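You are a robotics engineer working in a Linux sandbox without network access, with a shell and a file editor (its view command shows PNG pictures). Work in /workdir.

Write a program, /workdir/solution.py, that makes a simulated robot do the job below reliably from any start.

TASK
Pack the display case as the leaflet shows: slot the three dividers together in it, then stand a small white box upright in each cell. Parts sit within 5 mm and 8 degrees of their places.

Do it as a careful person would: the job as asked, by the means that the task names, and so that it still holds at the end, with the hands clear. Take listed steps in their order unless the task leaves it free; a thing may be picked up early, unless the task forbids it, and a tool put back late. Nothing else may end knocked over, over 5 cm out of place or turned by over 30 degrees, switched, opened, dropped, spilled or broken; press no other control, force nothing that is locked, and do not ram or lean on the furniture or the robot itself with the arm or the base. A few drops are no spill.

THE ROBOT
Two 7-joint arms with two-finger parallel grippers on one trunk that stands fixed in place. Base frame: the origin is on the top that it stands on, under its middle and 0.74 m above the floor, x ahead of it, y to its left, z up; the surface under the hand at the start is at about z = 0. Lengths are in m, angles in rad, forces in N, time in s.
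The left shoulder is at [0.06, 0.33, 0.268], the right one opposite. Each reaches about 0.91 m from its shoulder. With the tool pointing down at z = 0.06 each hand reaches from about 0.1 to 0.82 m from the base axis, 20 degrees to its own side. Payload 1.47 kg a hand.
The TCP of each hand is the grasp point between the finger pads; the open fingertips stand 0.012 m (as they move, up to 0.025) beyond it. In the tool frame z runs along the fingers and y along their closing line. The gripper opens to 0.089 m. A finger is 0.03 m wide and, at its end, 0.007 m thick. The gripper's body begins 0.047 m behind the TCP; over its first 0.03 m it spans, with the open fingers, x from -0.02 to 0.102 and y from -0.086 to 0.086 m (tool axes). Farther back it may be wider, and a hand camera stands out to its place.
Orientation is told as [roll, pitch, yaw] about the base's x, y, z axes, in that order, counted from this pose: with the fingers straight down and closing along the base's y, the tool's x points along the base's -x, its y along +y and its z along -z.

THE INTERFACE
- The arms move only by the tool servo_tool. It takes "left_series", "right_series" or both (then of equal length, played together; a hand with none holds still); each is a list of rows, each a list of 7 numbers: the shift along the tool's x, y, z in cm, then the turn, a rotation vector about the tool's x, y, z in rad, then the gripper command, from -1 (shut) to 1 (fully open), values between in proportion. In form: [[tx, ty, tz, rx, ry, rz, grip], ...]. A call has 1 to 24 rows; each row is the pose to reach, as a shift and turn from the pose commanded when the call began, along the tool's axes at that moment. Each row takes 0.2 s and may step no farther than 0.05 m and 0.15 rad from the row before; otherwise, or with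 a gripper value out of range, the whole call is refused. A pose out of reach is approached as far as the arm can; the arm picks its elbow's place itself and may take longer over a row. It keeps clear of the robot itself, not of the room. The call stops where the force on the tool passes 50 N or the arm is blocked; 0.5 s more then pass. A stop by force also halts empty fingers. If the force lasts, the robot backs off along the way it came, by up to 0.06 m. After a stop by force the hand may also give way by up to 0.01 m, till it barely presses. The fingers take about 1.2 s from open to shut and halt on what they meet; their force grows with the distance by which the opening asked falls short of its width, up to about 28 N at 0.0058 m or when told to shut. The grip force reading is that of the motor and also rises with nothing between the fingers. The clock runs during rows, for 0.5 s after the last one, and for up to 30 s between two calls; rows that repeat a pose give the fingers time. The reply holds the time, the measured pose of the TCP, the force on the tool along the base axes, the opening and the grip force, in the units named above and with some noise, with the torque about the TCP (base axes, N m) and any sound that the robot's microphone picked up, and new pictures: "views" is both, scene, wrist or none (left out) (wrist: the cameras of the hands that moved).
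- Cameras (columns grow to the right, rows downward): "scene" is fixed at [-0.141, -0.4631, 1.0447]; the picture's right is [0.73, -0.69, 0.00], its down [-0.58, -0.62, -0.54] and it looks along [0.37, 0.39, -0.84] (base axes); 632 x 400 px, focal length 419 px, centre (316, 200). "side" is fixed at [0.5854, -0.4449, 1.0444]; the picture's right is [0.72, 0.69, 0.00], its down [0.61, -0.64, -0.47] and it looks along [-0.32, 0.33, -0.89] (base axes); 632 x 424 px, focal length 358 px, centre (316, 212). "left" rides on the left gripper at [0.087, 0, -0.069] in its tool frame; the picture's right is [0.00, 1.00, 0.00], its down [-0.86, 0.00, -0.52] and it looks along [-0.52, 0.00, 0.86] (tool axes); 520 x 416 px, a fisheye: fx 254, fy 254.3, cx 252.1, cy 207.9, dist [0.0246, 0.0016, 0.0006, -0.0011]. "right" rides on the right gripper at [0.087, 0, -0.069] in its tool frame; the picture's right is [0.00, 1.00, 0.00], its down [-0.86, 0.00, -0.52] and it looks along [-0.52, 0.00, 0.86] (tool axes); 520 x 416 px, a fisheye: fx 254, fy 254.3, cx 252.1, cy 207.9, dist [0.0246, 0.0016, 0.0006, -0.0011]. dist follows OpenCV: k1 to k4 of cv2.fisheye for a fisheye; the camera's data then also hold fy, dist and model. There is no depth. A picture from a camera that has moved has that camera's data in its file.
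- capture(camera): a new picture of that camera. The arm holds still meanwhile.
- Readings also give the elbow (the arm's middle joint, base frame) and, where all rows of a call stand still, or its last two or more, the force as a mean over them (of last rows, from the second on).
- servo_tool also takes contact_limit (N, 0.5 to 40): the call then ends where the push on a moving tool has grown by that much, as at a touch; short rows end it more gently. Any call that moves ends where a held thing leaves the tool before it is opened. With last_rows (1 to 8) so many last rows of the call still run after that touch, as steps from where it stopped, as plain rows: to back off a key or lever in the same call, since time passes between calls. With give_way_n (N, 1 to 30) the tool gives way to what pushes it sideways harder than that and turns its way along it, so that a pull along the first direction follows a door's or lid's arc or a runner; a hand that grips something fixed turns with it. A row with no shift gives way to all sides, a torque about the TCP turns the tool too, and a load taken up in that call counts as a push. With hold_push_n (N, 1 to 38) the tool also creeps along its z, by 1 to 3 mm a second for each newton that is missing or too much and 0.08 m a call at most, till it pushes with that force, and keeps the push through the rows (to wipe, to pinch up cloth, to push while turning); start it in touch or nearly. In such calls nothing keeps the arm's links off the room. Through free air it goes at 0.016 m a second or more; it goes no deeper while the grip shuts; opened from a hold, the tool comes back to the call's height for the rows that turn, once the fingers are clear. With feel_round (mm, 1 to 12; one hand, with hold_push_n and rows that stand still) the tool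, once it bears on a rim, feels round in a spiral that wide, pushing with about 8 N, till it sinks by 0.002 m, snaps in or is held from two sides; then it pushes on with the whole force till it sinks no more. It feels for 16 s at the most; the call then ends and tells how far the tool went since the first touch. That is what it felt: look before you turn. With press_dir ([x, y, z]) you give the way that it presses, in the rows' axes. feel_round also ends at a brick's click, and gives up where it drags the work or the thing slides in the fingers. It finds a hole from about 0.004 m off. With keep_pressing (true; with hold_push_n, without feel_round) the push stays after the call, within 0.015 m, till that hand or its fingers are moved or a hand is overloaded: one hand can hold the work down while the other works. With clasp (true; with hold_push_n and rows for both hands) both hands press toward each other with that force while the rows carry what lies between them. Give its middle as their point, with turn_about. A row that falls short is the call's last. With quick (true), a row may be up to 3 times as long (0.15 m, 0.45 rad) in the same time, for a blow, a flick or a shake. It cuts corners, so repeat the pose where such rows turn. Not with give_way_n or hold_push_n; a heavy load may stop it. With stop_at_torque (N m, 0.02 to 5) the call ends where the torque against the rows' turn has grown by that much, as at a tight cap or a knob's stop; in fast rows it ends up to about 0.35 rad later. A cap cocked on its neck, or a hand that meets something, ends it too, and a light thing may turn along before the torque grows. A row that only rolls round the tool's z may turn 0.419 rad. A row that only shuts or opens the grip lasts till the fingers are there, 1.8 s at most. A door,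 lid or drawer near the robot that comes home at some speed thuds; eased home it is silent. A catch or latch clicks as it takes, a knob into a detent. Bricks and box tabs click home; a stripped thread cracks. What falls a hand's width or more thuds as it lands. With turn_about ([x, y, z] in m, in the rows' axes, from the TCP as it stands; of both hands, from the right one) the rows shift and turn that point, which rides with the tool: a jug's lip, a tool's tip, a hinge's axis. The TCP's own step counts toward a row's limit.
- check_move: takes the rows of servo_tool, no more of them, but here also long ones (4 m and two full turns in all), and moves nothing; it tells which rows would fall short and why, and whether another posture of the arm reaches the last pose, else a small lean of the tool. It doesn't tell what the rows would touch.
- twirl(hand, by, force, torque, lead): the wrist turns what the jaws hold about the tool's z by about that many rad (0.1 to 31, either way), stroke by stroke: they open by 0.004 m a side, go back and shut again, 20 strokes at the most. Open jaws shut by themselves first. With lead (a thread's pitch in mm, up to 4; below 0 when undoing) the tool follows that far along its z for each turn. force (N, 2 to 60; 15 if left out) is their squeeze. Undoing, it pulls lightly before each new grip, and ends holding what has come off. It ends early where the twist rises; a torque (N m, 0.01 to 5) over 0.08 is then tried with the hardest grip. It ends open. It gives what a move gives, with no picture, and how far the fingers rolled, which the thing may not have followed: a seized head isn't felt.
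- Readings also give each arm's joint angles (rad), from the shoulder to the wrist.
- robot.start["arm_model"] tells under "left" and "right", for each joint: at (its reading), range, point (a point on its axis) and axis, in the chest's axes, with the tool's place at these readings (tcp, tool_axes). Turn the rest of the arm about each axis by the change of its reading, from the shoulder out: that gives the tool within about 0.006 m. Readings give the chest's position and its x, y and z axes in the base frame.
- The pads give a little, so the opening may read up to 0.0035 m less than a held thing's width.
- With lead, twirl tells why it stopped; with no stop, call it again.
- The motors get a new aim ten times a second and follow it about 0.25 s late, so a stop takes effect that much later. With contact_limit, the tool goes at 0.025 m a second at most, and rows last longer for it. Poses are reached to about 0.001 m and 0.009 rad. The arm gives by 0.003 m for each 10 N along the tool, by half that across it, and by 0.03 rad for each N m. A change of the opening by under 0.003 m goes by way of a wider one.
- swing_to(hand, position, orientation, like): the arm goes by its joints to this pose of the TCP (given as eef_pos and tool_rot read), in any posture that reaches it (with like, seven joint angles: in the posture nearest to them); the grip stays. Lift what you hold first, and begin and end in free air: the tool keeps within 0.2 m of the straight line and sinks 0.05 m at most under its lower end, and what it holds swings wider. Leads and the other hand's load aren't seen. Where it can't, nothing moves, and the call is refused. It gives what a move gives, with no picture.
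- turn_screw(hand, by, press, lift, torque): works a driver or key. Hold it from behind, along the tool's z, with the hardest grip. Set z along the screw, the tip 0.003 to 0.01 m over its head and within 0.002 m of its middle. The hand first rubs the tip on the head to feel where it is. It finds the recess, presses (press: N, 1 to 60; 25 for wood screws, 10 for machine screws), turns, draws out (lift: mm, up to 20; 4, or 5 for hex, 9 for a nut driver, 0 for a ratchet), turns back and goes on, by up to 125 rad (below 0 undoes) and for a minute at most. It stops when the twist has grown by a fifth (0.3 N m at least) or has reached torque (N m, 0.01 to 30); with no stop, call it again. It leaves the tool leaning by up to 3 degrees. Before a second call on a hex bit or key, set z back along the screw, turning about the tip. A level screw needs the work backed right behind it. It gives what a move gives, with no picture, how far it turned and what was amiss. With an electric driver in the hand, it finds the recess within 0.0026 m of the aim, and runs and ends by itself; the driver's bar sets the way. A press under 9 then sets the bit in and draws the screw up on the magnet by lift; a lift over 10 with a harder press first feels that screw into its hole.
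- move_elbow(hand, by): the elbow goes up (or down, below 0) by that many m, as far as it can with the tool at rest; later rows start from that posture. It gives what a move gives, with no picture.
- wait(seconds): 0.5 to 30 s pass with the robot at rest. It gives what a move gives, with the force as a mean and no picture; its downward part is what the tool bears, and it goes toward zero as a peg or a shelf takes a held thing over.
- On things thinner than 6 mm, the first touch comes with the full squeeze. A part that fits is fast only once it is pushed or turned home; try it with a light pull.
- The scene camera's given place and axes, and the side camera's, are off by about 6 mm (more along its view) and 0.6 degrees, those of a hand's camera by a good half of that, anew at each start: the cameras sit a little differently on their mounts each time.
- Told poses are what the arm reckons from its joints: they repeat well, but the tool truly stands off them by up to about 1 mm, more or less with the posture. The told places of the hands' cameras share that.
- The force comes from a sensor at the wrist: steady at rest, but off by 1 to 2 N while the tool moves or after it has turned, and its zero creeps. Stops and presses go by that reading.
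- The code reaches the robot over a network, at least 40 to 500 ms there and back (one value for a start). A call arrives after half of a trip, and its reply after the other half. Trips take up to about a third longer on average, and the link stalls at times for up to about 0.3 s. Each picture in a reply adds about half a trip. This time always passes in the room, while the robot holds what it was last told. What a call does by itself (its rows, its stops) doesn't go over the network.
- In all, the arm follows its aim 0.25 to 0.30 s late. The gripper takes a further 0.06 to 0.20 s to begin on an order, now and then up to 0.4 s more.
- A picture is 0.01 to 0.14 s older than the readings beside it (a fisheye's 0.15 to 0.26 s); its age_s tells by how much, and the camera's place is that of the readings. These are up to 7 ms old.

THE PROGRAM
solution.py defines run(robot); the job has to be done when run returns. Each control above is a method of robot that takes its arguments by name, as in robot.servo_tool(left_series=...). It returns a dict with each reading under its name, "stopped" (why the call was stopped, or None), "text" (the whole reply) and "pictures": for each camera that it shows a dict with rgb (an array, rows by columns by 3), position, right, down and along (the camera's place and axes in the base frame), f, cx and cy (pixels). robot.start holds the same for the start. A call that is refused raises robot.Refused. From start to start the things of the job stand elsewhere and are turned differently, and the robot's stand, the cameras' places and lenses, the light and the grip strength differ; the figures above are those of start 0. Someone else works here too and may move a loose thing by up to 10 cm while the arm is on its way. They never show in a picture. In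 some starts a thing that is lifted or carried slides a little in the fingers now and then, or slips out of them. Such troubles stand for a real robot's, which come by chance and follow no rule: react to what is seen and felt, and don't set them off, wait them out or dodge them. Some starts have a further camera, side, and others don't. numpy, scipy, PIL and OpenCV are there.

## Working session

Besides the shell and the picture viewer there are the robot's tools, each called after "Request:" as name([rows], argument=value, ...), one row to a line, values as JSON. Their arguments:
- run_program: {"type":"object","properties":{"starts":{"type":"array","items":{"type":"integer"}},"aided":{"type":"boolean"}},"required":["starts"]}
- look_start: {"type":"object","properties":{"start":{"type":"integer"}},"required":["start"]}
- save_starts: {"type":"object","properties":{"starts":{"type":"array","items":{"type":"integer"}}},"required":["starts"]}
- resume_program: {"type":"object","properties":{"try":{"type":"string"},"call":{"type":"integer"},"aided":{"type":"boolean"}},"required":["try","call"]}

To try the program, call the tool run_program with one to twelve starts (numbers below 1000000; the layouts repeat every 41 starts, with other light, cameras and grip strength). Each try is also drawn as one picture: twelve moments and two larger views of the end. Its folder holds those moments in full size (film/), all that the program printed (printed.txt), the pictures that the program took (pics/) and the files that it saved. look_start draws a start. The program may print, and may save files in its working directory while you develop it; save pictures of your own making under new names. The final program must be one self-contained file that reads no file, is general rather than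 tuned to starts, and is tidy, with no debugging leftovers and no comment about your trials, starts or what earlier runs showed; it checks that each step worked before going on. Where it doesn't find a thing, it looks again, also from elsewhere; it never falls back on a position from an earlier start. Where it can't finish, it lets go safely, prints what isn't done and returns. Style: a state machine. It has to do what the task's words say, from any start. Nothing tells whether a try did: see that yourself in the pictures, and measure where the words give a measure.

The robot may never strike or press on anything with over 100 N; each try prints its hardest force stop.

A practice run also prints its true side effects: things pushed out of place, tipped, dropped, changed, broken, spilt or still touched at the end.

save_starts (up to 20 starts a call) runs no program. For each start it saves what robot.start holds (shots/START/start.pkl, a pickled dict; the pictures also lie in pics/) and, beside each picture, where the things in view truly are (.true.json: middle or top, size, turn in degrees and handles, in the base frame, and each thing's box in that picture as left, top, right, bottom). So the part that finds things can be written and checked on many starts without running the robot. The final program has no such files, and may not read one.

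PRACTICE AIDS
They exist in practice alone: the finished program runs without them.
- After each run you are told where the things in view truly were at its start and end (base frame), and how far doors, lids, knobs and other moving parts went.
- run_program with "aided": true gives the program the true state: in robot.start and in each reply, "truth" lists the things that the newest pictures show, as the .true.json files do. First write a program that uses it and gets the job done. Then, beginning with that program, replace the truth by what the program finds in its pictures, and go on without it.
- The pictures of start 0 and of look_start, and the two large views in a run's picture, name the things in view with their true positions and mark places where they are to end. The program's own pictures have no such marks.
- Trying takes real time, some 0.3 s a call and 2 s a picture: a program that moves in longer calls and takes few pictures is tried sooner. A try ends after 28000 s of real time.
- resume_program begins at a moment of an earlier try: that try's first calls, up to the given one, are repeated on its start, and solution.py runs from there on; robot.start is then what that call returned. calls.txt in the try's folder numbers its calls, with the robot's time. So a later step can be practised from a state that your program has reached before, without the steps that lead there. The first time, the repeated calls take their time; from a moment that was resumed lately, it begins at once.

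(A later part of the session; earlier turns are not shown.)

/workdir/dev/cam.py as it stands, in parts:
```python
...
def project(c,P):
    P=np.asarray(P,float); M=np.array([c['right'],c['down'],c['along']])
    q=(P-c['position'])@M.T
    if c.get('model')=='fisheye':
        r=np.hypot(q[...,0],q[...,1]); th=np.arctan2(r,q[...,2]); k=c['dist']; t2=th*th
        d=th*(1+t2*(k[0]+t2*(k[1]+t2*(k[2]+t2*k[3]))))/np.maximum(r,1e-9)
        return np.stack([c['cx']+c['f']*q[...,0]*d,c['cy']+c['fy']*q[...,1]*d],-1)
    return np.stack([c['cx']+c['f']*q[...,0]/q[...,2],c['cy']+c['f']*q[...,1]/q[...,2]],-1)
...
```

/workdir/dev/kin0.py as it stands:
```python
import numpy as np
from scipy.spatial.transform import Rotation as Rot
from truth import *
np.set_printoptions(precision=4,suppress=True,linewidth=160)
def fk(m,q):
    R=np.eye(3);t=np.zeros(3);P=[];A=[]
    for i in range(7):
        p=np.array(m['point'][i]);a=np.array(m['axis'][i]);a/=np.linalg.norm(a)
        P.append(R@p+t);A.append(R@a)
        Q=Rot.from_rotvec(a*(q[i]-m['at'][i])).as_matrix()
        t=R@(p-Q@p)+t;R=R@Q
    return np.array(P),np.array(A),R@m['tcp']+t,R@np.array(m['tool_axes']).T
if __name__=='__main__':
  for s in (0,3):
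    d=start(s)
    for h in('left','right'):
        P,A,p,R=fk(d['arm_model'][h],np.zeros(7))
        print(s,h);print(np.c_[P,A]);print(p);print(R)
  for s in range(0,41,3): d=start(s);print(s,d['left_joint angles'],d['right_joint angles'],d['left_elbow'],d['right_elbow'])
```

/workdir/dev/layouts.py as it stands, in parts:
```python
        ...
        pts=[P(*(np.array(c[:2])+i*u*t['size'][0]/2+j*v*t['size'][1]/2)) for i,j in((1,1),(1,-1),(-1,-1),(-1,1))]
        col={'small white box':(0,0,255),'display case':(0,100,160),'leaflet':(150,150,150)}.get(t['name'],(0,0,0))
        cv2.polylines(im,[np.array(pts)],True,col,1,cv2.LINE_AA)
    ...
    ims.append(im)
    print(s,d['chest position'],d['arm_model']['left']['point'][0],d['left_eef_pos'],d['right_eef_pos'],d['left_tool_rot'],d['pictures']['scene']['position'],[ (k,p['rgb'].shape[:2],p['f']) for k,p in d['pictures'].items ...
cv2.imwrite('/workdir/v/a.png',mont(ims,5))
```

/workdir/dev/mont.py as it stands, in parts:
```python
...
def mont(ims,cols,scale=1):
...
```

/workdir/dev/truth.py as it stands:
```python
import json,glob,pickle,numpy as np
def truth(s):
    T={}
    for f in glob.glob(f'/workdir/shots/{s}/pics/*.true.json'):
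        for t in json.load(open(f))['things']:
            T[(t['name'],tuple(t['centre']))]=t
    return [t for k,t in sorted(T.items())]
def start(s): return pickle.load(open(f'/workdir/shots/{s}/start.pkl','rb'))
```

```bash
cd /workdir; sed "s/, 'truth.*//; s/{'stopped': None, //" runs/006_start40/printed.txt | grep -v '^left\|^chest' | cut -c1-420
```

```text
want [-0.516 -0.457  0.     2.271  0.     1.328 -0.516]
swing [0.3601, -0.5002, 0.3001] [0.0, 0.0, 3.14] [-0.496, -0.457, -0.016, 2.271, -0.007, 1.328, -0.506] [-0.0127, -0.2919, 0.5539] 2.8 None
clock: 2.8
right_eef_pos: [0.3601, -0.5002, 0.3001]
right_tool_rot: [0.0, 0.0, 3.14]
right_force: [1.4, -0.2, 0.2]
right_moment: [0.03, 0.23, 0.0]
right_width: 0.0887
right_gripper_force: 0.2
right_joint angles: [-0.496, -0.457, -0.016, 2.271, -0.007, 1.328, -0.506]
right_elbow: [-0.0127, -0.2919, 0.5539]
check [0.36, -0.5, 0.11] 0.1078028678894043 'text': 'every row is in reach', 'every row is in reach': ''
go [0.36, -0.5004, 0.1095] [0.0, -0.003, -3.142] [-0.478, -0.22, -0.038, 2.649, -0.014, 0.716, -0.506] [0.0479, -0.326, 0.5651] 4.6 None
check [0.36, -0.5, 0.3] 0.1202840805053711 'text': 'every row is in reach', 'every row is in reach': ''
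go [0.3589, -0.4988, 0.3004] [0.002, 0.002, -3.14] [-0.497, -0.464, -0.012, 2.276, -0.007, 1.328, -0.508] [-0.015, -0.2901, 0.5531] 6.4 None
check [0.36, -0.33, 0.3] 0.3838489055633545 'text': 'every row is in reach', 'every row is in reach': ''
go [0.3596, -0.3302, 0.3002] [-0.002, 0.002, -1.639] [-0.028, -0.616, 0.019, 2.382, 0.014, 1.379, -1.517] [-0.067, -0.3249, 0.5371] 9.4 None
check [0.36, -0.5, 0.11] 0.15795636177062988 'text': 'every row is in reach', 'every row is in reach': ''
go [0.3609, -0.5009, 0.1104] [-0.002, 0.003, -1.642] [-0.168, -0.232, -0.36, 2.644, -0.119, 0.721, -1.927] [0.037, -0.3449, 0.564] 11.6 None
check [0.26, -0.4, 0.11] 0.2812514305114746 'text': 'every row is in reach', 'every row is in reach': ''
go [0.2595, -0.3995, 0.1083] [0.005, -0.004, -1.642] [-0.208, -0.857, -0.164, 3.07, -0.159, 0.922, -1.719] [-0.1248, -0.2999, 0.4989] 13.3 None
check [0.22, -0.4, 0.11] 0.13204097747802734 'text': 'every row is in reach', 'every row is in reach': ''
go [0.2211, -0.4, 0.1109] [0.003, 0.002, -1.641] [-0.279, -1.138, -0.192, 3.159, -0.19, 1.119, -1.777] [-0.178, -0.272, 0.4378] 14.3 None
check [0.18, -0.4, 0.11] 0.15859174728393555 'text': 'every row is in reach', 'every row is in reach': ''
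go [0.1807, -0.3994, 0.11] [0.005, 0.007, -1.642] [0.222, -1.892, -0.904, 3.161, -0.894, 1.871, -1.26] [-0.2119, -0.434, 0.207] 15.6 None
clock: 15.6
right_eef_pos: [0.1807, -0.3994, 0.11]
right_tool_rot: [0.005, 0.007, -1.642]
right_force: [1.0, -0.5, 0.5]
right_moment: [0.08, 0.17, -0.01]
right_width: 0.0707
right_gripper_force: 0.1
right_joint angles: [0.222, -1.892, -0.904, 3.161, -0.894, 1.871, -1.26]
right_elbow: [-0.2119, -0.434, 0.207]
right joints allow a turn about the tool's z of: [0.0, -0.349]
check [0.36, -0.5, 0.3] 0.1982576847076416 'text': 'every row is in reach', 'every row is in reach': ''
go [0.3615, -0.4994, 0.2996] [-0.014, -0.005, -1.642] [1.018, -1.11, -0.908, 2.18, -0.803, 1.784, -1.201] [-0.035, -0.5628, 0.427] 17.9 None
want [ 0.    -0.294  0.     2.136  3.    -1.3    1.572]
swing [0.2999, -0.3303, 0.3002] [-0.002, 0.0, -1.571] [0.363, -0.309, -0.272, 2.136, 3.056, -1.307, 1.696] [0.027, -0.358, 0.5629] 23.9 None
check [0.26, -0.33, 0.11] 0.3327033519744873 'text': 'every row is in reach', 'every row is in reach': ''
go [0.2599, -0.3299, 0.1097] [-0.004, 0.0, -1.571] [0.339, -0.206, -0.291, 2.628, 3.051, -0.716, 1.691] [0.0549, -0.3481, 0.5649] 25.7 None
check [0.22, -0.33, 0.11] 0.12668251991271973 'text': 'every row is in reach', 'every row is in reach': ''
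go [0.2206, -0.3295, 0.1096] [0.009, -0.003, -1.569] [0.319, -0.365, -0.232, 2.768, 3.009, -0.726, 1.77] [0.0099, -0.3588, 0.56] 26.7 None
check [0.2, -0.33, 0.11] 0.1654801368713379 'text': "right hand would fall short: row 1 (row 1: the arm would meet the robot's body; short by 0.014 m and 0.0 rad; no clear posture reaches the last pose from here; it does with the tool turned by [0.0, 0.262, 0.0] rad about the base axes)", 'right hand would fall short': "row 1 (row 1: the arm would meet the robot's body; short by 0.014 m and 0.0 rad; no clear posture 
go [0.2137, -0.3297, 0.1097] [0.007, -0.003, -1.571] [0.316, -0.389, -0.225, 2.787, 3.007, -0.733, 1.777] [0.0029, -0.3611, 0.559] 27.8 None
check [0.18, -0.33, 0.11] 0.2531008720397949 'text': "right hand would fall short: row 1 (row 1: the arm would meet the robot's body; short by 0.034 m and 0.0 rad; no clear posture reaches the last pose from here)", 'right hand would fall short': "row 1 (row 1: the arm would meet the robot's body; short by 0.034 m and 0.0 rad; no clear posture reaches the last pose from here)"
go [0.2142, -0.3296, 0.1097] [0.007, -0.005, -1.571] [0.316, -0.386, -0.225, 2.786, 3.007, -0.731, 1.777] [0.0041, -0.361, 0.559] 28.9 None
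check [0.22, -0.33, 0.25] 0.25451207160949707 'text': 'every row is in reach', 'every row is in reach': ''
go [0.2201, -0.3313, 0.2503] [0.0, 0.007, -1.572] [0.304, -0.579, -0.187, 2.492, 3.039, -1.222, 1.752] [-0.0491, -0.3739, 0.5408] 30.8 None
check [0.3, -0.33, 0.3] 0.10736966133117676 'text': 'every row is in reach', 'every row is in reach': ''
go [0.301, -0.3301, 0.2994] [-0.004, 0.005, -1.571] [0.326, -0.3, -0.251, 2.133, 3.072, -1.304, 1.676] [0.028, -0.355, 0.563] 32.2 None
want [ 0.654 -0.342  0.     2.178  0.     1.306 -0.916]
swing [0.36, -0.0993, 0.3003] [0.004, -0.002, -1.569] [0.616, -0.342, 0.037, 2.178, 0.009, 1.306, -0.925] [0.019, -0.3571, 0.5619] 36.5 None
check [0.34, 0.19, 0.25] 0.314225435256958 'text': 'every row is in reach', 'every row is in reach': ''
go [0.3406, 0.1895, 0.2503] [-0.005, 0.0, -1.574] [0.852, 0.422, 0.286, 1.436, -0.115, 1.304, -0.422] [0.158, -0.1949, 0.515] 38.8 None
check [0.34, 0.25, 0.25] 0.11384892463684082 'text': 'every row is in reach', 'every row is in reach': ''
go [0.3397, 0.2497, 0.2504] [0.002, 0.002, -1.572] [0.983, 0.649, 0.232, 1.082, -0.141, 1.422, -0.379] [0.1712, -0.142, 0.471] 40.2 None
check [0.34, 0.31, 0.25] 0.2321937084197998 'text': 'right hand would fall short: row 1 (row 1: the arm is stretched; short by 0.016 m and 0.0 rad; no clear posture reaches the last pose from here; it does with the tool turned by [0.262, 0.0, 0.0] rad about the base axes)', 'right hand would fall short': 'row 1 (row 1: the arm is stretched; short by 0.016 m and 0.0 rad; no clear posture reaches the last pose from her
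go [0.34, 0.2938, 0.2497] [0.002, 0.002, -1.572] [1.105, 1.038, 0.209, 0.398, -0.183, 1.71, -0.382] [0.1751, -0.0762, 0.372] 41.4 None
check [0.34, 0.31, 0.2] 0.12800216674804688 'text': 'every row is in reach', 'every row is in reach': ''
go [0.3405, 0.3098, 0.2014] [0.002, 0.0, -1.572] [1.1, 1.058, 0.216, 0.51, -0.19, 1.583, -0.365] [0.1772, -0.075, 0.367] 42.6 None
```

```bash
cd /workdir; cat > dev/base1.py <<'E'
import numpy as np, cv2, pickle, os, time
from scipy.spatial.transform import Rotation as Rot
np.set_printoptions(precision=4,suppress=True,linewidth=200)
R0=np.diag([-1.,1,-1])
wrap=lambda a:(a+np.pi)%(2*np.pi)-np.pi
def ori(r=0,p=0,y=0): return Rot.from_euler('xyz',[r,p,y]).as_matrix()@R0
def down(phi): return ori(0,0,phi-np.pi)
def azim(h,p): return np.arctan2(p[1]+.33*(1 if h=='right' else -1),p[0]-.06)
def ik(h,p,phi,flip=False):
    sg=1 if h=='right' else -1
    d=np.array(p)-[.06,-.33*sg,.268]; az=np.arctan2(d[1],d[0]); r=np.hypot(*d[:2])+(.076 if flip else -.076); z=d[2]+.2468
    l1,a1=np.hypot(.0525,.293),np.arctan2(.0525,.293); l2,a2=np.hypot(.0775,.3425),np.arctan2(-.0775,.3425)
    D=np.hypot(r,z); e=np.arccos((D*D-l1*l1-l2*l2)/2/l1/l2)
    t1=np.arctan2(r,z)-np.arctan2(l2*np.sin(e),l1+l2*np.cos(e))
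    q2=t1-a1;q4=e+a1-a2;q6=np.pi-q2-q4
    if flip: return [sg*az,q2,0,q4,3.0*flip,-q6,sg*wrap(az-phi+np.pi)]
    return [sg*az,q2,0,q4,0,q6,sg*wrap(az-phi)]
class Bot:
    def __init__(s,robot):
        s.r=robot; s.last=robot.start; s.grip={'left':1,'right':1}; s.log=[]; s.cmd={h:s.pose(h) for h in s.grip}
    def pose(s,h): return np.array(s.last[h+'_eef_pos']),ori(*s.last[h+'_tool_rot'])
    def go(s,h,p=None,R=None,w=None,step=0.04,hold=0,**kw):
        if w is not None: s.grip[h]=w/0.089*2-1
        if p is None:p=s.cmd[h][0]
        if R is None:R=s.cmd[h][1]
        p=np.array(p,float)
        while True:
            p0,Ra=s.cmd[h]
            d=Ra.T@(p-p0); w=Rot.from_matrix(Ra.T@R).as_rotvec()
            n=max(1,int(np.ceil(max(np.linalg.norm(d)/step,np.linalg.norm(w)/0.14))))
            m=min(n+hold,24)
            rows=[[*(d*100*min(k,n)/n),*(w*min(k,n)/n),s.grip[h]] for k in range(1,m+1)]
            s.last=s.r.servo_tool(**{h+'_series':[[float(x) for x in r] for r in rows]},**kw)
            f=min(m,n)/n
            s.cmd[h]=(p0+Ra@d*f,Ra@Rot.from_rotvec(w*f).as_matrix())
            if s.last['stopped']: print('STOP',s.last['stopped']); s.cmd[h]=s.pose(h); break
            if n<=24: break
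        for k in s.last:
            if 'sound' in k or 'heard' in k: print('SOUND',k,s.last[k])
        return s.last
    def swing(s,h,p,phi,flip=0):
        s.last=s.r.swing_to(hand=h,position=[float(x) for x in p],orientation=[0,0,float(wrap(phi-np.pi))],like=[float(x) for x in ik(h,p,phi,flip)])
        s.cmd[h]=(np.array(p,float),down(phi))
        if s.last['stopped']: print('STOP',s.last['stopped']); s.cmd[h]=s.pose(h)
    def cap(s,h,tag=''):
        r=s.r.capture(camera=h); s.last['truth']=r.get('truth')
        s.log.append((tag,h,r,s.last)); return r
    def save(s): pickle.dump(s.log,open('log.pkl','wb'))
    def near(s,name,p):
        c=[t for t in s.last['truth'] if name in t['name']]
        return min(c,key=lambda t:np.linalg.norm(np.array(t['centre'])-p)) if c else None
    def show(s,h,tag,name=None):
        L=s.last; p,R=s.pose(h); t=s.near(name,p-[0,0,.05]) if name else None
        print(f"{L['clock']:.1f}",tag,'p',p,'err mm',np.round((p-s.cmd[h][0])*1e3,1),'mrad',np.round(Rot.from_matrix(R@s.cmd[h][1].T).as_rotvec()*1e3),'F',L[h+'_force'],'M',L[h+'_moment'],'w',L[h+'_width'],L[h+'_gripper_force'],
          *((t['centre'],t['yaw'],t['tilt'],'inhand',np.round(R.T@(t['centre']-p)*1e3,1)) if t else ()))
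E
cat > dev/exp1.py <<'E'
PICS=True
def run(robot):
    b=Bot(robot)
    try: job(b,robot)
    finally: b.save()
def job(b,robot):
    cap=b.cap if PICS else (lambda *a:None)
    T=robot.start['truth']; case=np.array([t for t in T if t['name']=='display case'][0]['centre']);case[2]=0
    divs=[t for t in T if t['name']=='short divider']+[t for t in T if t['name']=='long divider']
    boxes=[t for t in T if 'box' in t['name']]
    for h in('left','right'): b.go(h,[*b.pose(h)[0][:2],0.35])
    b.swing('right',[0.25,-0.6,0.33],-1.57)
    h='left'; b.swing(h,[0.36,0.33,0.33],-1.57)
    Z=lambda p,z:np.array([p[0],p[1],z])
    for k,t in enumerate(divs):
        t=b.near(t['name'],t['centre']) or t
        phi=np.radians(t['yaw']); off=0 if k==0 else 0.028; n=t['name']
        p=np.array(t['centre'])+off*np.array([np.cos(phi),np.sin(phi),0])
        b.go(h,Z(p,0.22),down(phi),0.03); b.go(h,Z(p,0.14),hold=2); b.show(h,'above',n); cap(h,'above div')
        b.go(h,Z(p,0.091),step=0.02,hold=1); b.show(h,'down',n)
        b.go(h,w=0); b.show(h,'grip',n); cap(h,'grip div')
        b.go(h,Z(p,0.125),step=0.01);b.show(h,'lift',n); b.go(h,Z(p,0.22)); b.show(h,'lift',n)
        phi=0 if k==0 else -np.pi/2
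        q=case+[(0,0.0285,-0.0285)[k],0,0]+off*np.array([np.cos(phi),np.sin(phi),0])
        b.go(h,Z(q,0.22),down(phi)); b.show(h,'carry',n)
        b.go(h,Z(q,0.18),hold=2); b.show(h,'over',n); cap(h,'over div')
        b.go(h,Z(q,0.08),step=0.005,contact_limit=5); b.show(h,'in',n); cap(h,'in div')
        b.go(h,w=0.02); b.show(h,'open',n)
        b.go(h,Z(q,0.22)); b.show(h,'up',n); cap(h,'after div')
    b.swing('left',[0.25,0.6,0.33],1.57)
    h='right'
    cells=[(0.057,0.061),(0.057,-0.061),(0,0.061),(0,-0.061),(-0.057,0.061),(-0.057,-0.061)]
    for t,c in zip(boxes,cells):
        n='box';t2=b.near(n,t['centre'])
        if np.linalg.norm(np.subtract(t2['centre'],t['centre']))>0.003: print('MOVED?',t,t2)
        phi=np.radians(t['yaw']); p=np.array(t['centre']); az=azim(h,p)
        if np.hypot(p[0]-.06,p[1]+.33)<0.19: continue
        if abs(wrap(phi-az))>np.pi/2: phi=wrap(phi+np.pi)
        b.go(h,Z(p,0.25),down(phi),0.075); b.go(h,Z(p,0.17),hold=2); b.show(h,'above',n); cap(h,'above box')
        t2=b.near(n,t['centre'])
        if np.linalg.norm(np.subtract(t2['centre'],t['centre']))>0.003: print('MOVED',t,t2); continue
        b.go(h,Z(p,0.118),step=0.02,hold=1); b.go(h,w=0); b.show(h,'grip',n)
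        b.go(h,Z(p,0.25)); b.show(h,'lift',n)
        q=case+[*c,0]; phi=np.pi/2 if azim(h,q)>0 else -np.pi/2
        b.go(h,Z(q,0.25),down(phi),hold=2); b.show(h,'carry',n)
        b.go(h,Z(q,0.22),hold=2,step=0.01); b.show(h,'over',n); cap(h,'over box')
        b.go(h,Z(q,0.115),step=0.005,contact_limit=5); b.show(h,'in',n); cap(h,'in box')
        b.go(h,w=0.053); b.show(h,'open',n)
        b.go(h,Z(q,0.16),step=0.01); b.show(h,'up',n)
        b.go(h,Z(q,0.25)); b.show(h,'up',n)
    cap(h,'end')
E
cat dev/base1.py dev/exp1.py > solution.py
```

```text
(no output)
```

Request:
run_program(starts=[18], aided=true)

```text
start 18: the program ran to its end; ended at 258 s after 139 calls; force stops 0; side effects: cocktail box broken; cocktail box is still touched; picture: runs/007_start18/film.png
truly, at the start (base frame, m): short divider middle [0.155, 0.122, 0.052], turned -127.0 degrees; long divider middle [0.205, 0.085, 0.052], turned -127.0 degrees; long divider middle [0.254, 0.048, 0.052], turned -127.0 degrees; small white box middle [0.07, -0.553, 0.058], turned -54.0 degrees; small white box middle [0.305, -0.639, 0.058], turned -97.0 degrees; small white box middle [0.31, -0.482, 0.058], turned -39.0 degrees; small white box middle [0.445, -0.626, 0.058], turned -6.0 degrees; small white box middle [0.454, -0.495, 0.058], turned -59.0 degrees; small white box middle [0.431, -0.722, 0.058], turned -172.0 degrees; leaflet middle [0.613, -0.119, 0.133], turned -96.0 degrees; divider stand middle [0.205, 0.085, 0.015], turned -127.0 degrees; display case middle [0.285, -0.25, 0.04], turned -90.0 degrees
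truly, at the end (base frame, m): short divider middle [0.285, -0.249, 0.047], turned 0.0 degrees; long divider middle [0.314, -0.249, 0.047], turned -77.0 degrees; long divider middle [0.257, -0.25, 0.047], turned -102.0 degrees; small white box middle [0.34, -0.188, 0.061], turned 91.0 degrees; small white box middle [0.305, -0.639, 0.058], turned -97.0 degrees; small white box middle [0.31, -0.482, 0.058], turned -39.0 degrees; small white box middle [0.189, -0.309, 0.114], turned 87.0 degrees; small white box middle [0.245, -0.173, 0.117], turned 90.0 degrees; small white box middle [0.289, -0.325, 0.14], turned -90.0 degrees; display case middle [0.284, -0.249, 0.04], turned -90.0 degrees
[-0.4, 1.1, -1.1] M [0.05, 0.02, -0.05] w 0.0528 0.6 [0.232, -0.17, 0.169] 85.0 55 inhand [12.3  1.8 61.8]
231.1 up p [ 0.2291 -0.1898  0.1619] err mm [ 1.1 -0.8  1.9] mrad [ 7. -7. -3.] F [1.0, -2.4, 5.3] M [0.05, 0.02, -0.04] w 0.0572 2.8 [0.243, -0.163, 0.128] 79.0 57 inhand [25.6 13.5 35. ]
STOP stopped in row 2 (right hand): the held thing left the tool; the commanded pose is now the measured one
232.2 up p [ 0.229  -0.1895  0.173 ] err mm [0. 0. 0.] mrad [0. 0. 0.] F [0.5, -2.0, 3.6] M [0.1, -0.01, 0.0] w 0.056 0.8 [0.245, -0.172, 0.121] 83.0 58 inhand [15.6 15.7 52.7]
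237.8 above p [ 0.4305 -0.721   0.1707] err mm [-0.5  1.   0.7] mrad [-1. -4.  2.] F [0.0, -0.4, -0.3] M [0.08, -0.01, 0.01] w 0.0751 0.1 [0.431, -0.722, 0.058] -172.0 0 inhand [ -0.1   0.8 112.7]
242.1 grip p [ 0.4303 -0.7218  0.1187] err mm [-0.7  0.2  0.7] mrad [-1. -5.  2.] F [0.0, -0.4, 0.2] M [0.06, 0.0, 0.02] w 0.048 24.2 [0.431, -0.722, 0.058] -172.0 0 inhand [ 0.4  0.2 60.7]
243.7 lift p [ 0.4303 -0.7218  0.2505] err mm [-0.7  0.2  0.5] mrad [-1. -5. -0.] F [0.3, 0.3, -1.6] M [-0.02, 0.04, 0.02] w 0.048 24.7 [0.431, -0.722, 0.189] -172.0 0 inhand [ 0.4  0.2 61.5]
SOUND heard crack
247.8 carry p [ 0.2288 -0.3115  0.2523] err mm [ 0.8 -0.5  2.3] mrad [-11. -40. -12.] F [8.7, -2.9, 4.2] M [-0.12, -1.03, -0.41] w 0.0491 25.4 [0.252, -0.321, 0.189] -95.0 29 inhand [-8.5 20.8 64.3]
249.7 over p [ 0.2303 -0.3107  0.2252] err mm [2.3 0.3 5.2] mrad [ 10. -43. -14.] F [10.0, -0.1, 9.5] M [0.2, -0.99, -0.32] w 0.048 23.4 [0.256, -0.319, 0.162] -96.0 31 inhand [-8.6 23.1 64.2]
STOP stopped in row 3 (right hand): the force on the tool changed by as much as was asked; the commanded pose now lies on the row's line, as far along as the tool got
251.4 in p [ 0.232  -0.311   0.2226] err mm [0. 0. 0.] mrad [0. 0. 0.] F [3.8, -0.2, 0.2] M [0.06, -0.28, -0.07] w 0.0476 22.1 [0.258, -0.319, 0.159] -97.0 32 inhand [-8.5 22.2 65. ]
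253.5 open p [ 0.2312 -0.3103  0.2224] err mm [-0.8  0.7 -0.2] mrad [-1. 12.  0.] F [0.0, 0.0, -0.1] M [0.01, -0.01, 0.0] w 0.0528 0.0 [0.277, -0.324, 0.139] -92.0 33 inhand [-14.   41.9  85.4]
255.7 up p [ 0.2267 -0.3108  0.1639] err mm [-1.3  0.2  3.9] mrad [ 1. 11.  6.] F [-0.5, -0.1, 10.2] M [-0.18, 0.11, 0.08] w 0.0584 2.3 [0.189, -0.309, 0.114] 87.0 92 inhand [  0.8 -40.2  48. ]
257.1 up p [ 0.2276 -0.3101  0.2501] err mm [-0.4  0.9  0.1] mrad [ 1. 11.  6.] F [-0.3, -0.1, 0.3] M [0.02, -0.06, 0.0] w 0.054 0.8 [0.289, -0.325, 0.14] -90.0 59 inhand [-15.9  56.  112.8]
```

```bash
cd /workdir; grep -v 'above\|lift' runs/007_start18/printed.txt | cut -c1-230 | sed 's/  */ /g' | head -52
```

```text
14.2 down p [0.155 0.1218 0.0911] err mm [ 0. -0.2 0.1] mrad [1. 1. 2.] F [0.0, -0.1, -0.1] M [0.02, 0.0, 0.01] w 0.0296 0.1 [0.155, 0.122, 0.052] -127.0 0 inhand [-0.2 0.1 39.1]
15.8 grip p [0.1548 0.1219 0.0909] err mm [-0.2 -0.1 -0.1] mrad [1. 1. 2.] F [0.0, 0.1, -0.1] M [-0.01, 0.0, 0.01] w 0.0029 25.1 [0.155, 0.122, 0.052] -127.0 0 inhand [-0.2 -0.1 38.9]
23.2 carry p [ 0.2855 -0.2504 0.2193] err mm [ 0.5 -0.4 -0.7] mrad [2. 0. 2.] F [0.2, 0.3, -0.6] M [-0.05, 0.02, 0.03] w 0.0029 25.1 [0.286, -0.25, 0.178] 0.0 0 inhand [ 0.5 -0.3 41.3]
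24.6 over p [ 0.2846 -0.25 0.1801] err mm [-0.4 0. 0.1] mrad [ 0. 0. -0.] F [0.1, 0.0, -0.3] M [0.0, 0.0, 0.03] w 0.0029 24.8 [0.285, -0.25, 0.138] 0.0 0 inhand [ 0.4 -0. 42.1]
STOP stopped in row 20 (left hand): the force on the tool changed by as much as was asked; the commanded pose now lies on the row's line, as far along as the tool got
30.0 in p [ 0.2854 -0.2506 0.0889] err mm [0. 0. 0.] mrad [0. 0. 0.] F [-0.2, 0.1, 0.8] M [0.07, 0.01, 0.02] w 0.0029 25.3 [0.285, -0.25, 0.047] 0.0 0 inhand [-0.4 -0.5 41.9]
31.9 open p [ 0.2854 -0.2507 0.0888] err mm [ 0. -0.1 -0.1] mrad [ 0. 0. -2.] F [0.0, 0.0, 0.0] M [0.0, -0.01, 0.01] w 0.02 0.0 [0.285, -0.25, 0.047] 0.0 0 inhand [-0.4 -0.6 41.8]
33.4 up p [ 0.2855 -0.2492 0.2203] err mm [0.5 0.8 0.3] mrad [-2. -2. -0.] F [-0.3, -0.5, -0.1] M [0.07, -0.03, 0.0] w 0.02 0.0 [0.285, -0.25, 0.047] 0.0 0 inhand [ -0.8 0.8 173.3]
41.9 down p [0.1879 0.0635 0.0902] err mm [-0.2 0.9 -0.8] mrad [-2. 2. -2.] F [-0.1, 0.0, 0.3] M [0.0, 0.0, 0.0] w 0.03 0.0 [0.205, 0.085, 0.052] -127.0 0 inhand [-27.6 -0.7 38.1]
43.4 grip p [0.1881 0.0634 0.0903] err mm [-0. 0.8 -0.7] mrad [-4. 0. -0.] F [0.3, -0.7, 0.2] M [0.0, -0.09, 0.02] w 0.0029 24.7 [0.204, 0.085, 0.052] -127.0 0 inhand [-26.9 0.4 38.2]
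49.8 carry p [ 0.3132 -0.2773 0.2192] err mm [-0.3 0.7 -0.8] mrad [-0. -2. -2.] F [-0.4, -0.2, -0.1] M [0.03, -0.06, 0.0] w 0.0029 24.7 [0.313, -0.25, 0.181] -90.0 0 inhand [-27.3 0.3 38.2]
51.4 over p [ 0.3134 -0.2774 0.1798] err mm [-0.1 0.6 -0.2] mrad [-0. -2. -2.] F [-0.2, 0.1, 0.2] M [-0.01, -0.04, -0.01] w 0.0029 25.1 [0.313, -0.25, 0.142] -90.0 0 inhand [-27.4 0.5 37.8]
STOP stopped in row 20 (left hand): the force on the tool changed by as much as was asked; the commanded pose now lies on the row's line, as far along as the tool got
56.8 in p [ 0.3132 -0.2781 0.0853] err mm [0. 0. 0.] mrad [0. 0. 0.] F [0.0, 0.0, 1.3] M [0.11, 0.03, 0.01] w 0.0029 24.4 [0.313, -0.251, 0.047] -90.0 0 inhand [-27.2 0.3 38.2]
58.6 open p [ 0.3132 -0.2781 0.0852] err mm [ 0. 0. -0.1] mrad [0. 0. 0.] F [-0.1, -0.1, -0.1] M [0.03, 0.0, -0.01] w 0.02 0.1 [0.313, -0.251, 0.047] -90.0 0 inhand [-27.2 0.3 38.1]
60.3 up p [ 0.3134 -0.2771 0.2203] err mm [-0.1 0.9 0.3] mrad [0. 0. 0.] F [0.0, 0.0, 0.0] M [-0.01, 0.0, 0.0] w 0.02 0.1 [0.313, -0.251, 0.047] -90.0 0 inhand [-26.4 0.8 173.2]
66.7 down p [0.2366 0.0258 0.0906] err mm [-0.5 0.2 -0.4] mrad [ 1. 2. -0.] F [-0.2, -0.2, 0.3] M [0.03, -0.03, -0.02] w 0.03 0.1 [0.254, 0.048, 0.052] -127.0 0 inhand [-28.2 -0.6 38.6]
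68.5 grip p [0.2366 0.0257 0.0906] err mm [-0.5 0.1 -0.4] mrad [-0. -0. -0.] F [0.2, -0.5, -0.1] M [0.04, -0.04, 0.01] w 0.0029 25.1 [0.253, 0.048, 0.052] -127.0 0 inhand [-27.7 0.3 38.6]
75.3 carry p [ 0.2569 -0.2772 0.2204] err mm [0.4 0.8 0.4] mrad [-1. -2. 0.] F [-0.1, -0.2, -0.1] M [0.03, 0.01, 0.0] w 0.0029 24.9 [0.257, -0.249, 0.182] -90.0 0 inhand [-28.2 -0. 38.4]
76.9 over p [ 0.2558 -0.277 0.1801] err mm [-0.7 1. 0.1] mrad [-1. -2. 0.] F [-0.1, -0.1, -0.2] M [0.02, 0.01, 0.01] w 0.0029 24.9 [0.256, -0.249, 0.142] -90.0 0 inhand [-28. -0.1 38.1]
STOP stopped in row 20 (left hand): the force on the tool changed by as much as was asked; the commanded pose now lies on the row's line, as far along as the tool got
82.3 in p [ 0.2562 -0.2774 0.0853] err mm [0. 0. 0.] mrad [0. 0. 0.] F [-0.1, 0.2, 0.5] M [-0.07, -0.04, -0.01] w 0.0029 25.0 [0.256, -0.249, 0.047] -90.0 0 inhand [-28.5 0.3 38.2]
84.1 open p [ 0.2564 -0.2775 0.0855] err mm [ 0.2 -0.1 0.2] mrad [ 1. 4. -0.] F [0.2, 0.2, 0.0] M [-0.01, 0.02, -0.01] w 0.02 0.0 [0.256, -0.249, 0.047] -90.0 0 inhand [-28.6 0.3 38.4]
86.4 up p [ 0.2574 -0.2787 0.2191] err mm [ 0.9 -0.7 -0.9] mrad [ 1. 4. -0.] F [-0.1, 0.0, -0.2] M [-0.01, -0.02, 0.0] w 0.02 0.1 [0.256, -0.249, 0.047] -90.0 0 inhand [-30. 1. 172.]
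98.4 grip p [ 0.0698 -0.5534 0.1187] err mm [-0.2 -0.4 0.7] mrad [3. 5. 4.] F [-0.3, 1.1, 2.7] M [0.11, -0.08, 0.06] w 0.0488 25.6 [0.07, -0.553, 0.058] -54.0 0 inhand [ 0.1 -0.5 60.7]
104.8 carry p [ 0.3415 -0.1879 0.2495] err mm [-0.5 1.1 -0.5] mrad [ 2. 2. -0.] F [-0.4, 0.0, -0.9] M [0.07, -0.11, 0.04] w 0.0488 26.2 [0.341, -0.188, 0.188] 90.0 0 inhand [-0.2 -0.4 61.5]
106.6 over p [ 0.3406 -0.1892 0.2201] err mm [-1.4 -0.2 0.1] mrad [ 2. 2. -1.] F [0.0, 0.1, -0.9] M [0.04, -0.05, 0.04] w 0.0488 26.0 [0.34, -0.189, 0.159] 90.0 0 inhand [ 0.1 -0.5 61.1]
STOP stopped in row 21 (right hand): the force on the tool changed by as much as was asked; the commanded pose now lies on the row's line, as far along as the tool got
112.1 in p [ 0.3413 -0.1884 0.1223] err mm [0. 0. 0.] mrad [0. 0. 0.] F [0.0, 0.5, 0.7] M [-0.03, 0.0, 0.01] w 0.0488 26.3 [0.341, -0.188, 0.061] 90.0 0 inhand [ 0.4 -0.3 61.3]
114.3 open p [ 0.3413 -0.1885 0.1223] err mm [ 0. -0.1 0. ] mrad [0. 0. 0.] F [0.0, 0.1, 0.2] M [-0.02, 0.0, 0.0] w 0.0532 0.0 [0.341, -0.188, 0.061] 90.0 0 inhand [ 0.5 -0.3 61.3]
115.9 up p [ 0.3415 -0.1891 0.1598] err mm [-0.5 -0.1 -0.2] mrad [0. 0. 0.] F [-0.2, -0.2, 0.0] M [0.02, -0.02, -0.01] w 0.0532 0.1 [0.341, -0.188, 0.061] 90.0 0 inhand [ 1.1 -0.5 98.8]
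117.4 up p [ 0.3414 -0.1894 0.2498] err mm [-0.6 -0.4 -0.2] mrad [ 2. -2. -0.] F [-0.1, 0.1, -0.4] M [-0.02, -0.01, 0.0] w 0.0532 0.1 [0.341, -0.188, 0.061] 90.0 0 inhand [ 1. -0.8 188.8]
126.3 grip p [ 0.3148 -0.5193 0.2468] err mm [ 9.8 119.7 128.8] mrad [ -4. 11. -791.] F [0.4, 0.4, 0.5] M [-0.14, 0.13, -0.05] w 0.0 22.7 [0.31, -0.482, 0.058] -39.0 0 inhand [-20.7 31.1 188.8]
133.5 carry p [ 0.5765 -0.3159 0.3765] err mm [234.5 -4.9 126.5] mrad [ -4. 5. -794.] F [-0.1, 0.0, 0.4] M [0.02, -0.02, 0.01] w 0.0 22.5 [0.454, -0.495, 0.058] -59.0 0 inhand [-211.3 42.9 319.4]
135.5 over p [ 0.5762 -0.3156 0.3455] err mm [234.2 -4.6 125.5] mrad [ -3. 7. -794.] F [-0.3, 0.0, 0.5] M [0.03, -0.06, 0.01] w 0.0 22.3 [0.454, -0.495, 0.058] -59.0 0 inhand [-211.5 43.8 288.3]
140.9 in p [ 0.5752 -0.3153 0.2409] err mm [233.2 -4.3 125.9] mrad [ -3. 7. -794.] F [0.0, -0.4, -0.2] M [0.07, 0.01, 0.01] w 0.0 22.9 [0.454, -0.495, 0.058] -59.0 0 inhand [-211.5 44.2 183.7]
143.2 open p [ 0.5753 -0.3156 0.2409] err mm [233.3 -4.6 125.9] mrad [ -3. 7. -794.] F [0.1, -0.4, -0.3] M [0.05, 0.01, -0.01] w 0.0528 0.0 [0.454, -0.495, 0.058] -59.0 0 inhand [-211.3 43.9 183.7]
145.0 up p [ 0.5756 -0.3156 0.2861] err mm [233.6 -4.6 126.1] mrad [ -3. 7. -794.] F [0.5, -0.3, -0.4] M [0.03, 0.08, 0.0] w 0.0528 0.0 [0.454, -0.495, 0.058] -59.0 0 inhand [-211.3 43.9 228.9]
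146.4 up p [ 0.5765 -0.3155 0.376 ] err mm [234.5 -4.5 126. ] mrad [ -1. 6. -794.] F [0.5, -0.1, -0.2] M [0.01, 0.07, 0.0] w 0.0528 0.0 [0.454, -0.495, 0.058] -59.0 0 inhand [-212.2 43.8 318.4]
156.2 grip p [ 0.431 -0.4128 0.2456] err mm [121. 69.2 127.6] mrad [ -5. 5. -792.] F [0.3, 0.0, -0.2] M [-0.02, 0.07, -0.01] w 0.0 22.3 [0.454, -0.495, 0.058] -59.0 0 inhand [ 83.7 -16.1 187.7]
162.4 carry p [ 0.6235 -0.1893 0.3751] err mm [338.5 -0.3 125.1] mrad [ -5. 8. -794.] F [0.1, -0.4, -0.1] M [0.06, 0.02, -0.01] w 0.0 23.0 [0.341, -0.188, 0.061] 90.0 0 inhand [-198.4 -197.3 316.5]
164.2 over p [ 0.6232 -0.189 0.3458] err mm [338.2 0. 125.8] mrad [ -5. 8. -794.] F [0.9, -0.1, -0.1] M [0.01, 0.14, 0.0] w 0.0 22.1 [0.341, -0.188, 0.061] 90.0 0 inhand [-198.6 -197.1 287.2]
STOP stopped in row 21 (right hand): the force on the tool changed by as much as was asked; the commanded pose now lies on the row's line, as far along as the tool got
169.8 in p [ 0.6215 -0.1886 0.2425] err mm [0. 0. 0.] mrad [0. 0. 0.] F [-0.5, -0.1, 0.0] M [0.01, -0.08, -0.01] w 0.0 22.2 [0.341, -0.188, 0.061] 90.0 0 inhand [-198.6 -195.9 183.9]
171.9 open p [ 0.6219 -0.1891 0.2426] err mm [ 0.4 -0.5 0.1] mrad [-0. 0. 1.] F [-0.9, 0.1, 0.1] M [0.0, -0.08, -0.01] w 0.0536 0.1 [0.341, -0.188, 0.061] 90.0 0 inhand [-198.3 -196.7 184. ]
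180.5 up p [ 0.2857 -0.1896 0.161 ] err mm [ 0.7 -0.6 1. ] mrad [-0. 0. 1.] F [-0.4, -0.2, 0.0] M [0.04, -0.05, 0.0] w 0.0536 0.1 [0.341, -0.188, 0.061] 90.0 0 inhand [41.3 38.1 99.5]
182.0 up p [ 0.2852 -0.1905 0.2516] err mm [ 0.2 -1.5 1.6] mrad [ 2. -1. 1.] F [-0.3, 0.1, 0.1] M [-0.01, -0.05, 0.0] w 0.0536 0.2 [0.341, -0.188, 0.061] 90.0 0 inhand [ 42.5 38.5 190.2]
190.6 grip p [ 0.4463 -0.6269 0.1185] err mm [ 1.3 -0.9 0.5] mrad [4. 3. 3.] F [-0.4, 0.3, 0.4] M [-0.03, -0.07, 0.01] w 0.0488 25.5 [0.445, -0.627, 0.058] -6.0 0 inhand [-1.1 0.5 60.5]
195.9 carry p [ 0.2856 -0.3125 0.2508] err mm [ 0.6 -1.5 0.8] mrad [-0. 2. 2.] F [-0.1, 0.1, -0.6] M [-0.03, -0.01, -0.01] w 0.0488 25.9 [0.286, -0.314, 0.185] 90.0 0 inhand [-1.5 0.5 65.8]
197.7 over p [ 0.2855 -0.3122 0.2208] err mm [ 0.5 -1.2 0.8] mrad [-0. 2. 2.] F [-0.4, 0.2, -0.9] M [-0.04, -0.06, -0.01] w 0.0488 26.1 [0.286, -0.314, 0.155] 90.0 0 inhand [-1.8 0.6 65.8]
STOP stopped in row 6 (right hand): the force on the tool changed by as much as was asked; the commanded pose now lies on the row's line, as far along as the tool got
200.0 in p [ 0.2859 -0.3119 0.2028] err mm [0. 0. 0.] mrad [0. 0. 0.] F [-0.2, -0.3, 1.1] M [-0.04, 0.12, -0.03] w 0.0488 25.7 [0.286, -0.314, 0.138] 90.0 0 inhand [-2. 0.4 64.8]
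```

View /workdir/runs/007_start18/film.png

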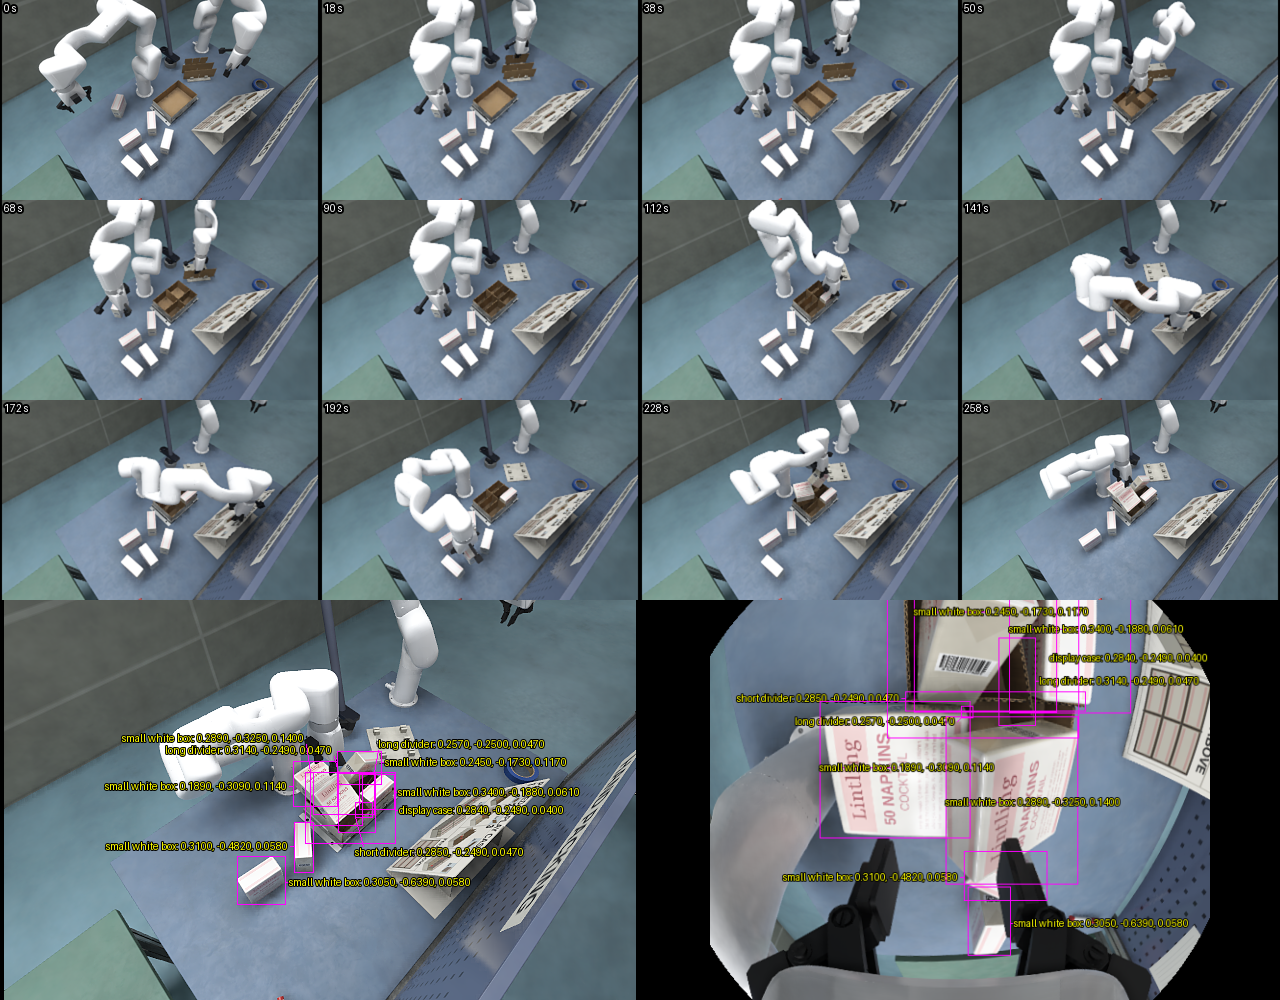

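```bash
cd /workdir/dev; cat > meas.py <<'E'
from cam import *; from mont import *; from truth import *
from kin0 import fk
def draw(c,segs,sc=2,col=(0,255,255)):
    im=cv2.resize(np.ascontiguousarray(c['rgb'][...,::-1]),None,fx=sc,fy=sc,interpolation=cv2.INTER_CUBIC)
    for a,b in segs:
        P=project(c,np.linspace(a,b,20))*sc
        cv2.polylines(im,[(P*16).astype(np.int32)],False,col,1,cv2.LINE_AA,4)
    return im
def ball(im,c,p,r,sc=2):
    u=project(c,p)*sc; d=(np.array(p)-c['position'])@c['along']; cv2.circle(im,tuple(u.astype(int)),int(r/d*c['f']*sc),(0,0,255),1,cv2.LINE_AA)
ims=[]
for s,cn in((3,'side'),(7,'side'),(4,'scene'),(6,'side'),(7,'scene'),(9,'side')):
    d=start(s);c=d['pictures'][cn];T={t['name']:t for t in truth(s)}
    L=T['leaflet'];a=np.radians(L['yaw']);u=np.array([np.cos(a),np.sin(a),0]);v=np.array([-u[1],u[0],0]);o=np.array([*L['centre'][:2],0])
    q=[o+i*.21*u+j*v+[0,0,z] for i,j,z in((1,-.096,.003),(-1,-.096,.003),(-1,.055,.265),(1,.055,.265))]
    segs=[(q[i],q[(i+1)%4]) for i in range(4)]
    x=T['display case']['centre'][0]+.465;y=T['display case']['centre'][1]
    segs+=[([x,y-.7,0],[x,y+.7,0])]
    im=draw(c,segs)
    for p in np.linspace([0,0,.1],[-.14,0,.75],8): ball(im,c,p,.02)
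    for p in ([0,0,.03],[.04,0,.09],[-.08,0,.09]): ball(im,c,p,.04)
    for h in('left','right'):
        P,A,p,R=fk(d['arm_model'][h],d[h+'_joint angles']);P=P+[0,0,.268];p=p+[0,0,.268]
        for k in(1,3,5): ball(im,c,P[k],.055)
        for z in(.05,.13): ball(im,c,[*P[0][:2],z],.05)
        for t,r in(([0,0,-.1],.05),([0,0,-.17],.045),([0,0,-.25],.05),([.087,0,-.069],.025),([0,.065,-.055],.02),([0,-.065,-.055],.02),([-.05,0,-.11],.025)): ball(im,c,p+R@t,r)
    ims.append(im[:800])
cv2.imwrite('../v/a.png',mont(ims,2,0.75))
E
python3 meas.py
```

```text
(no output)
```

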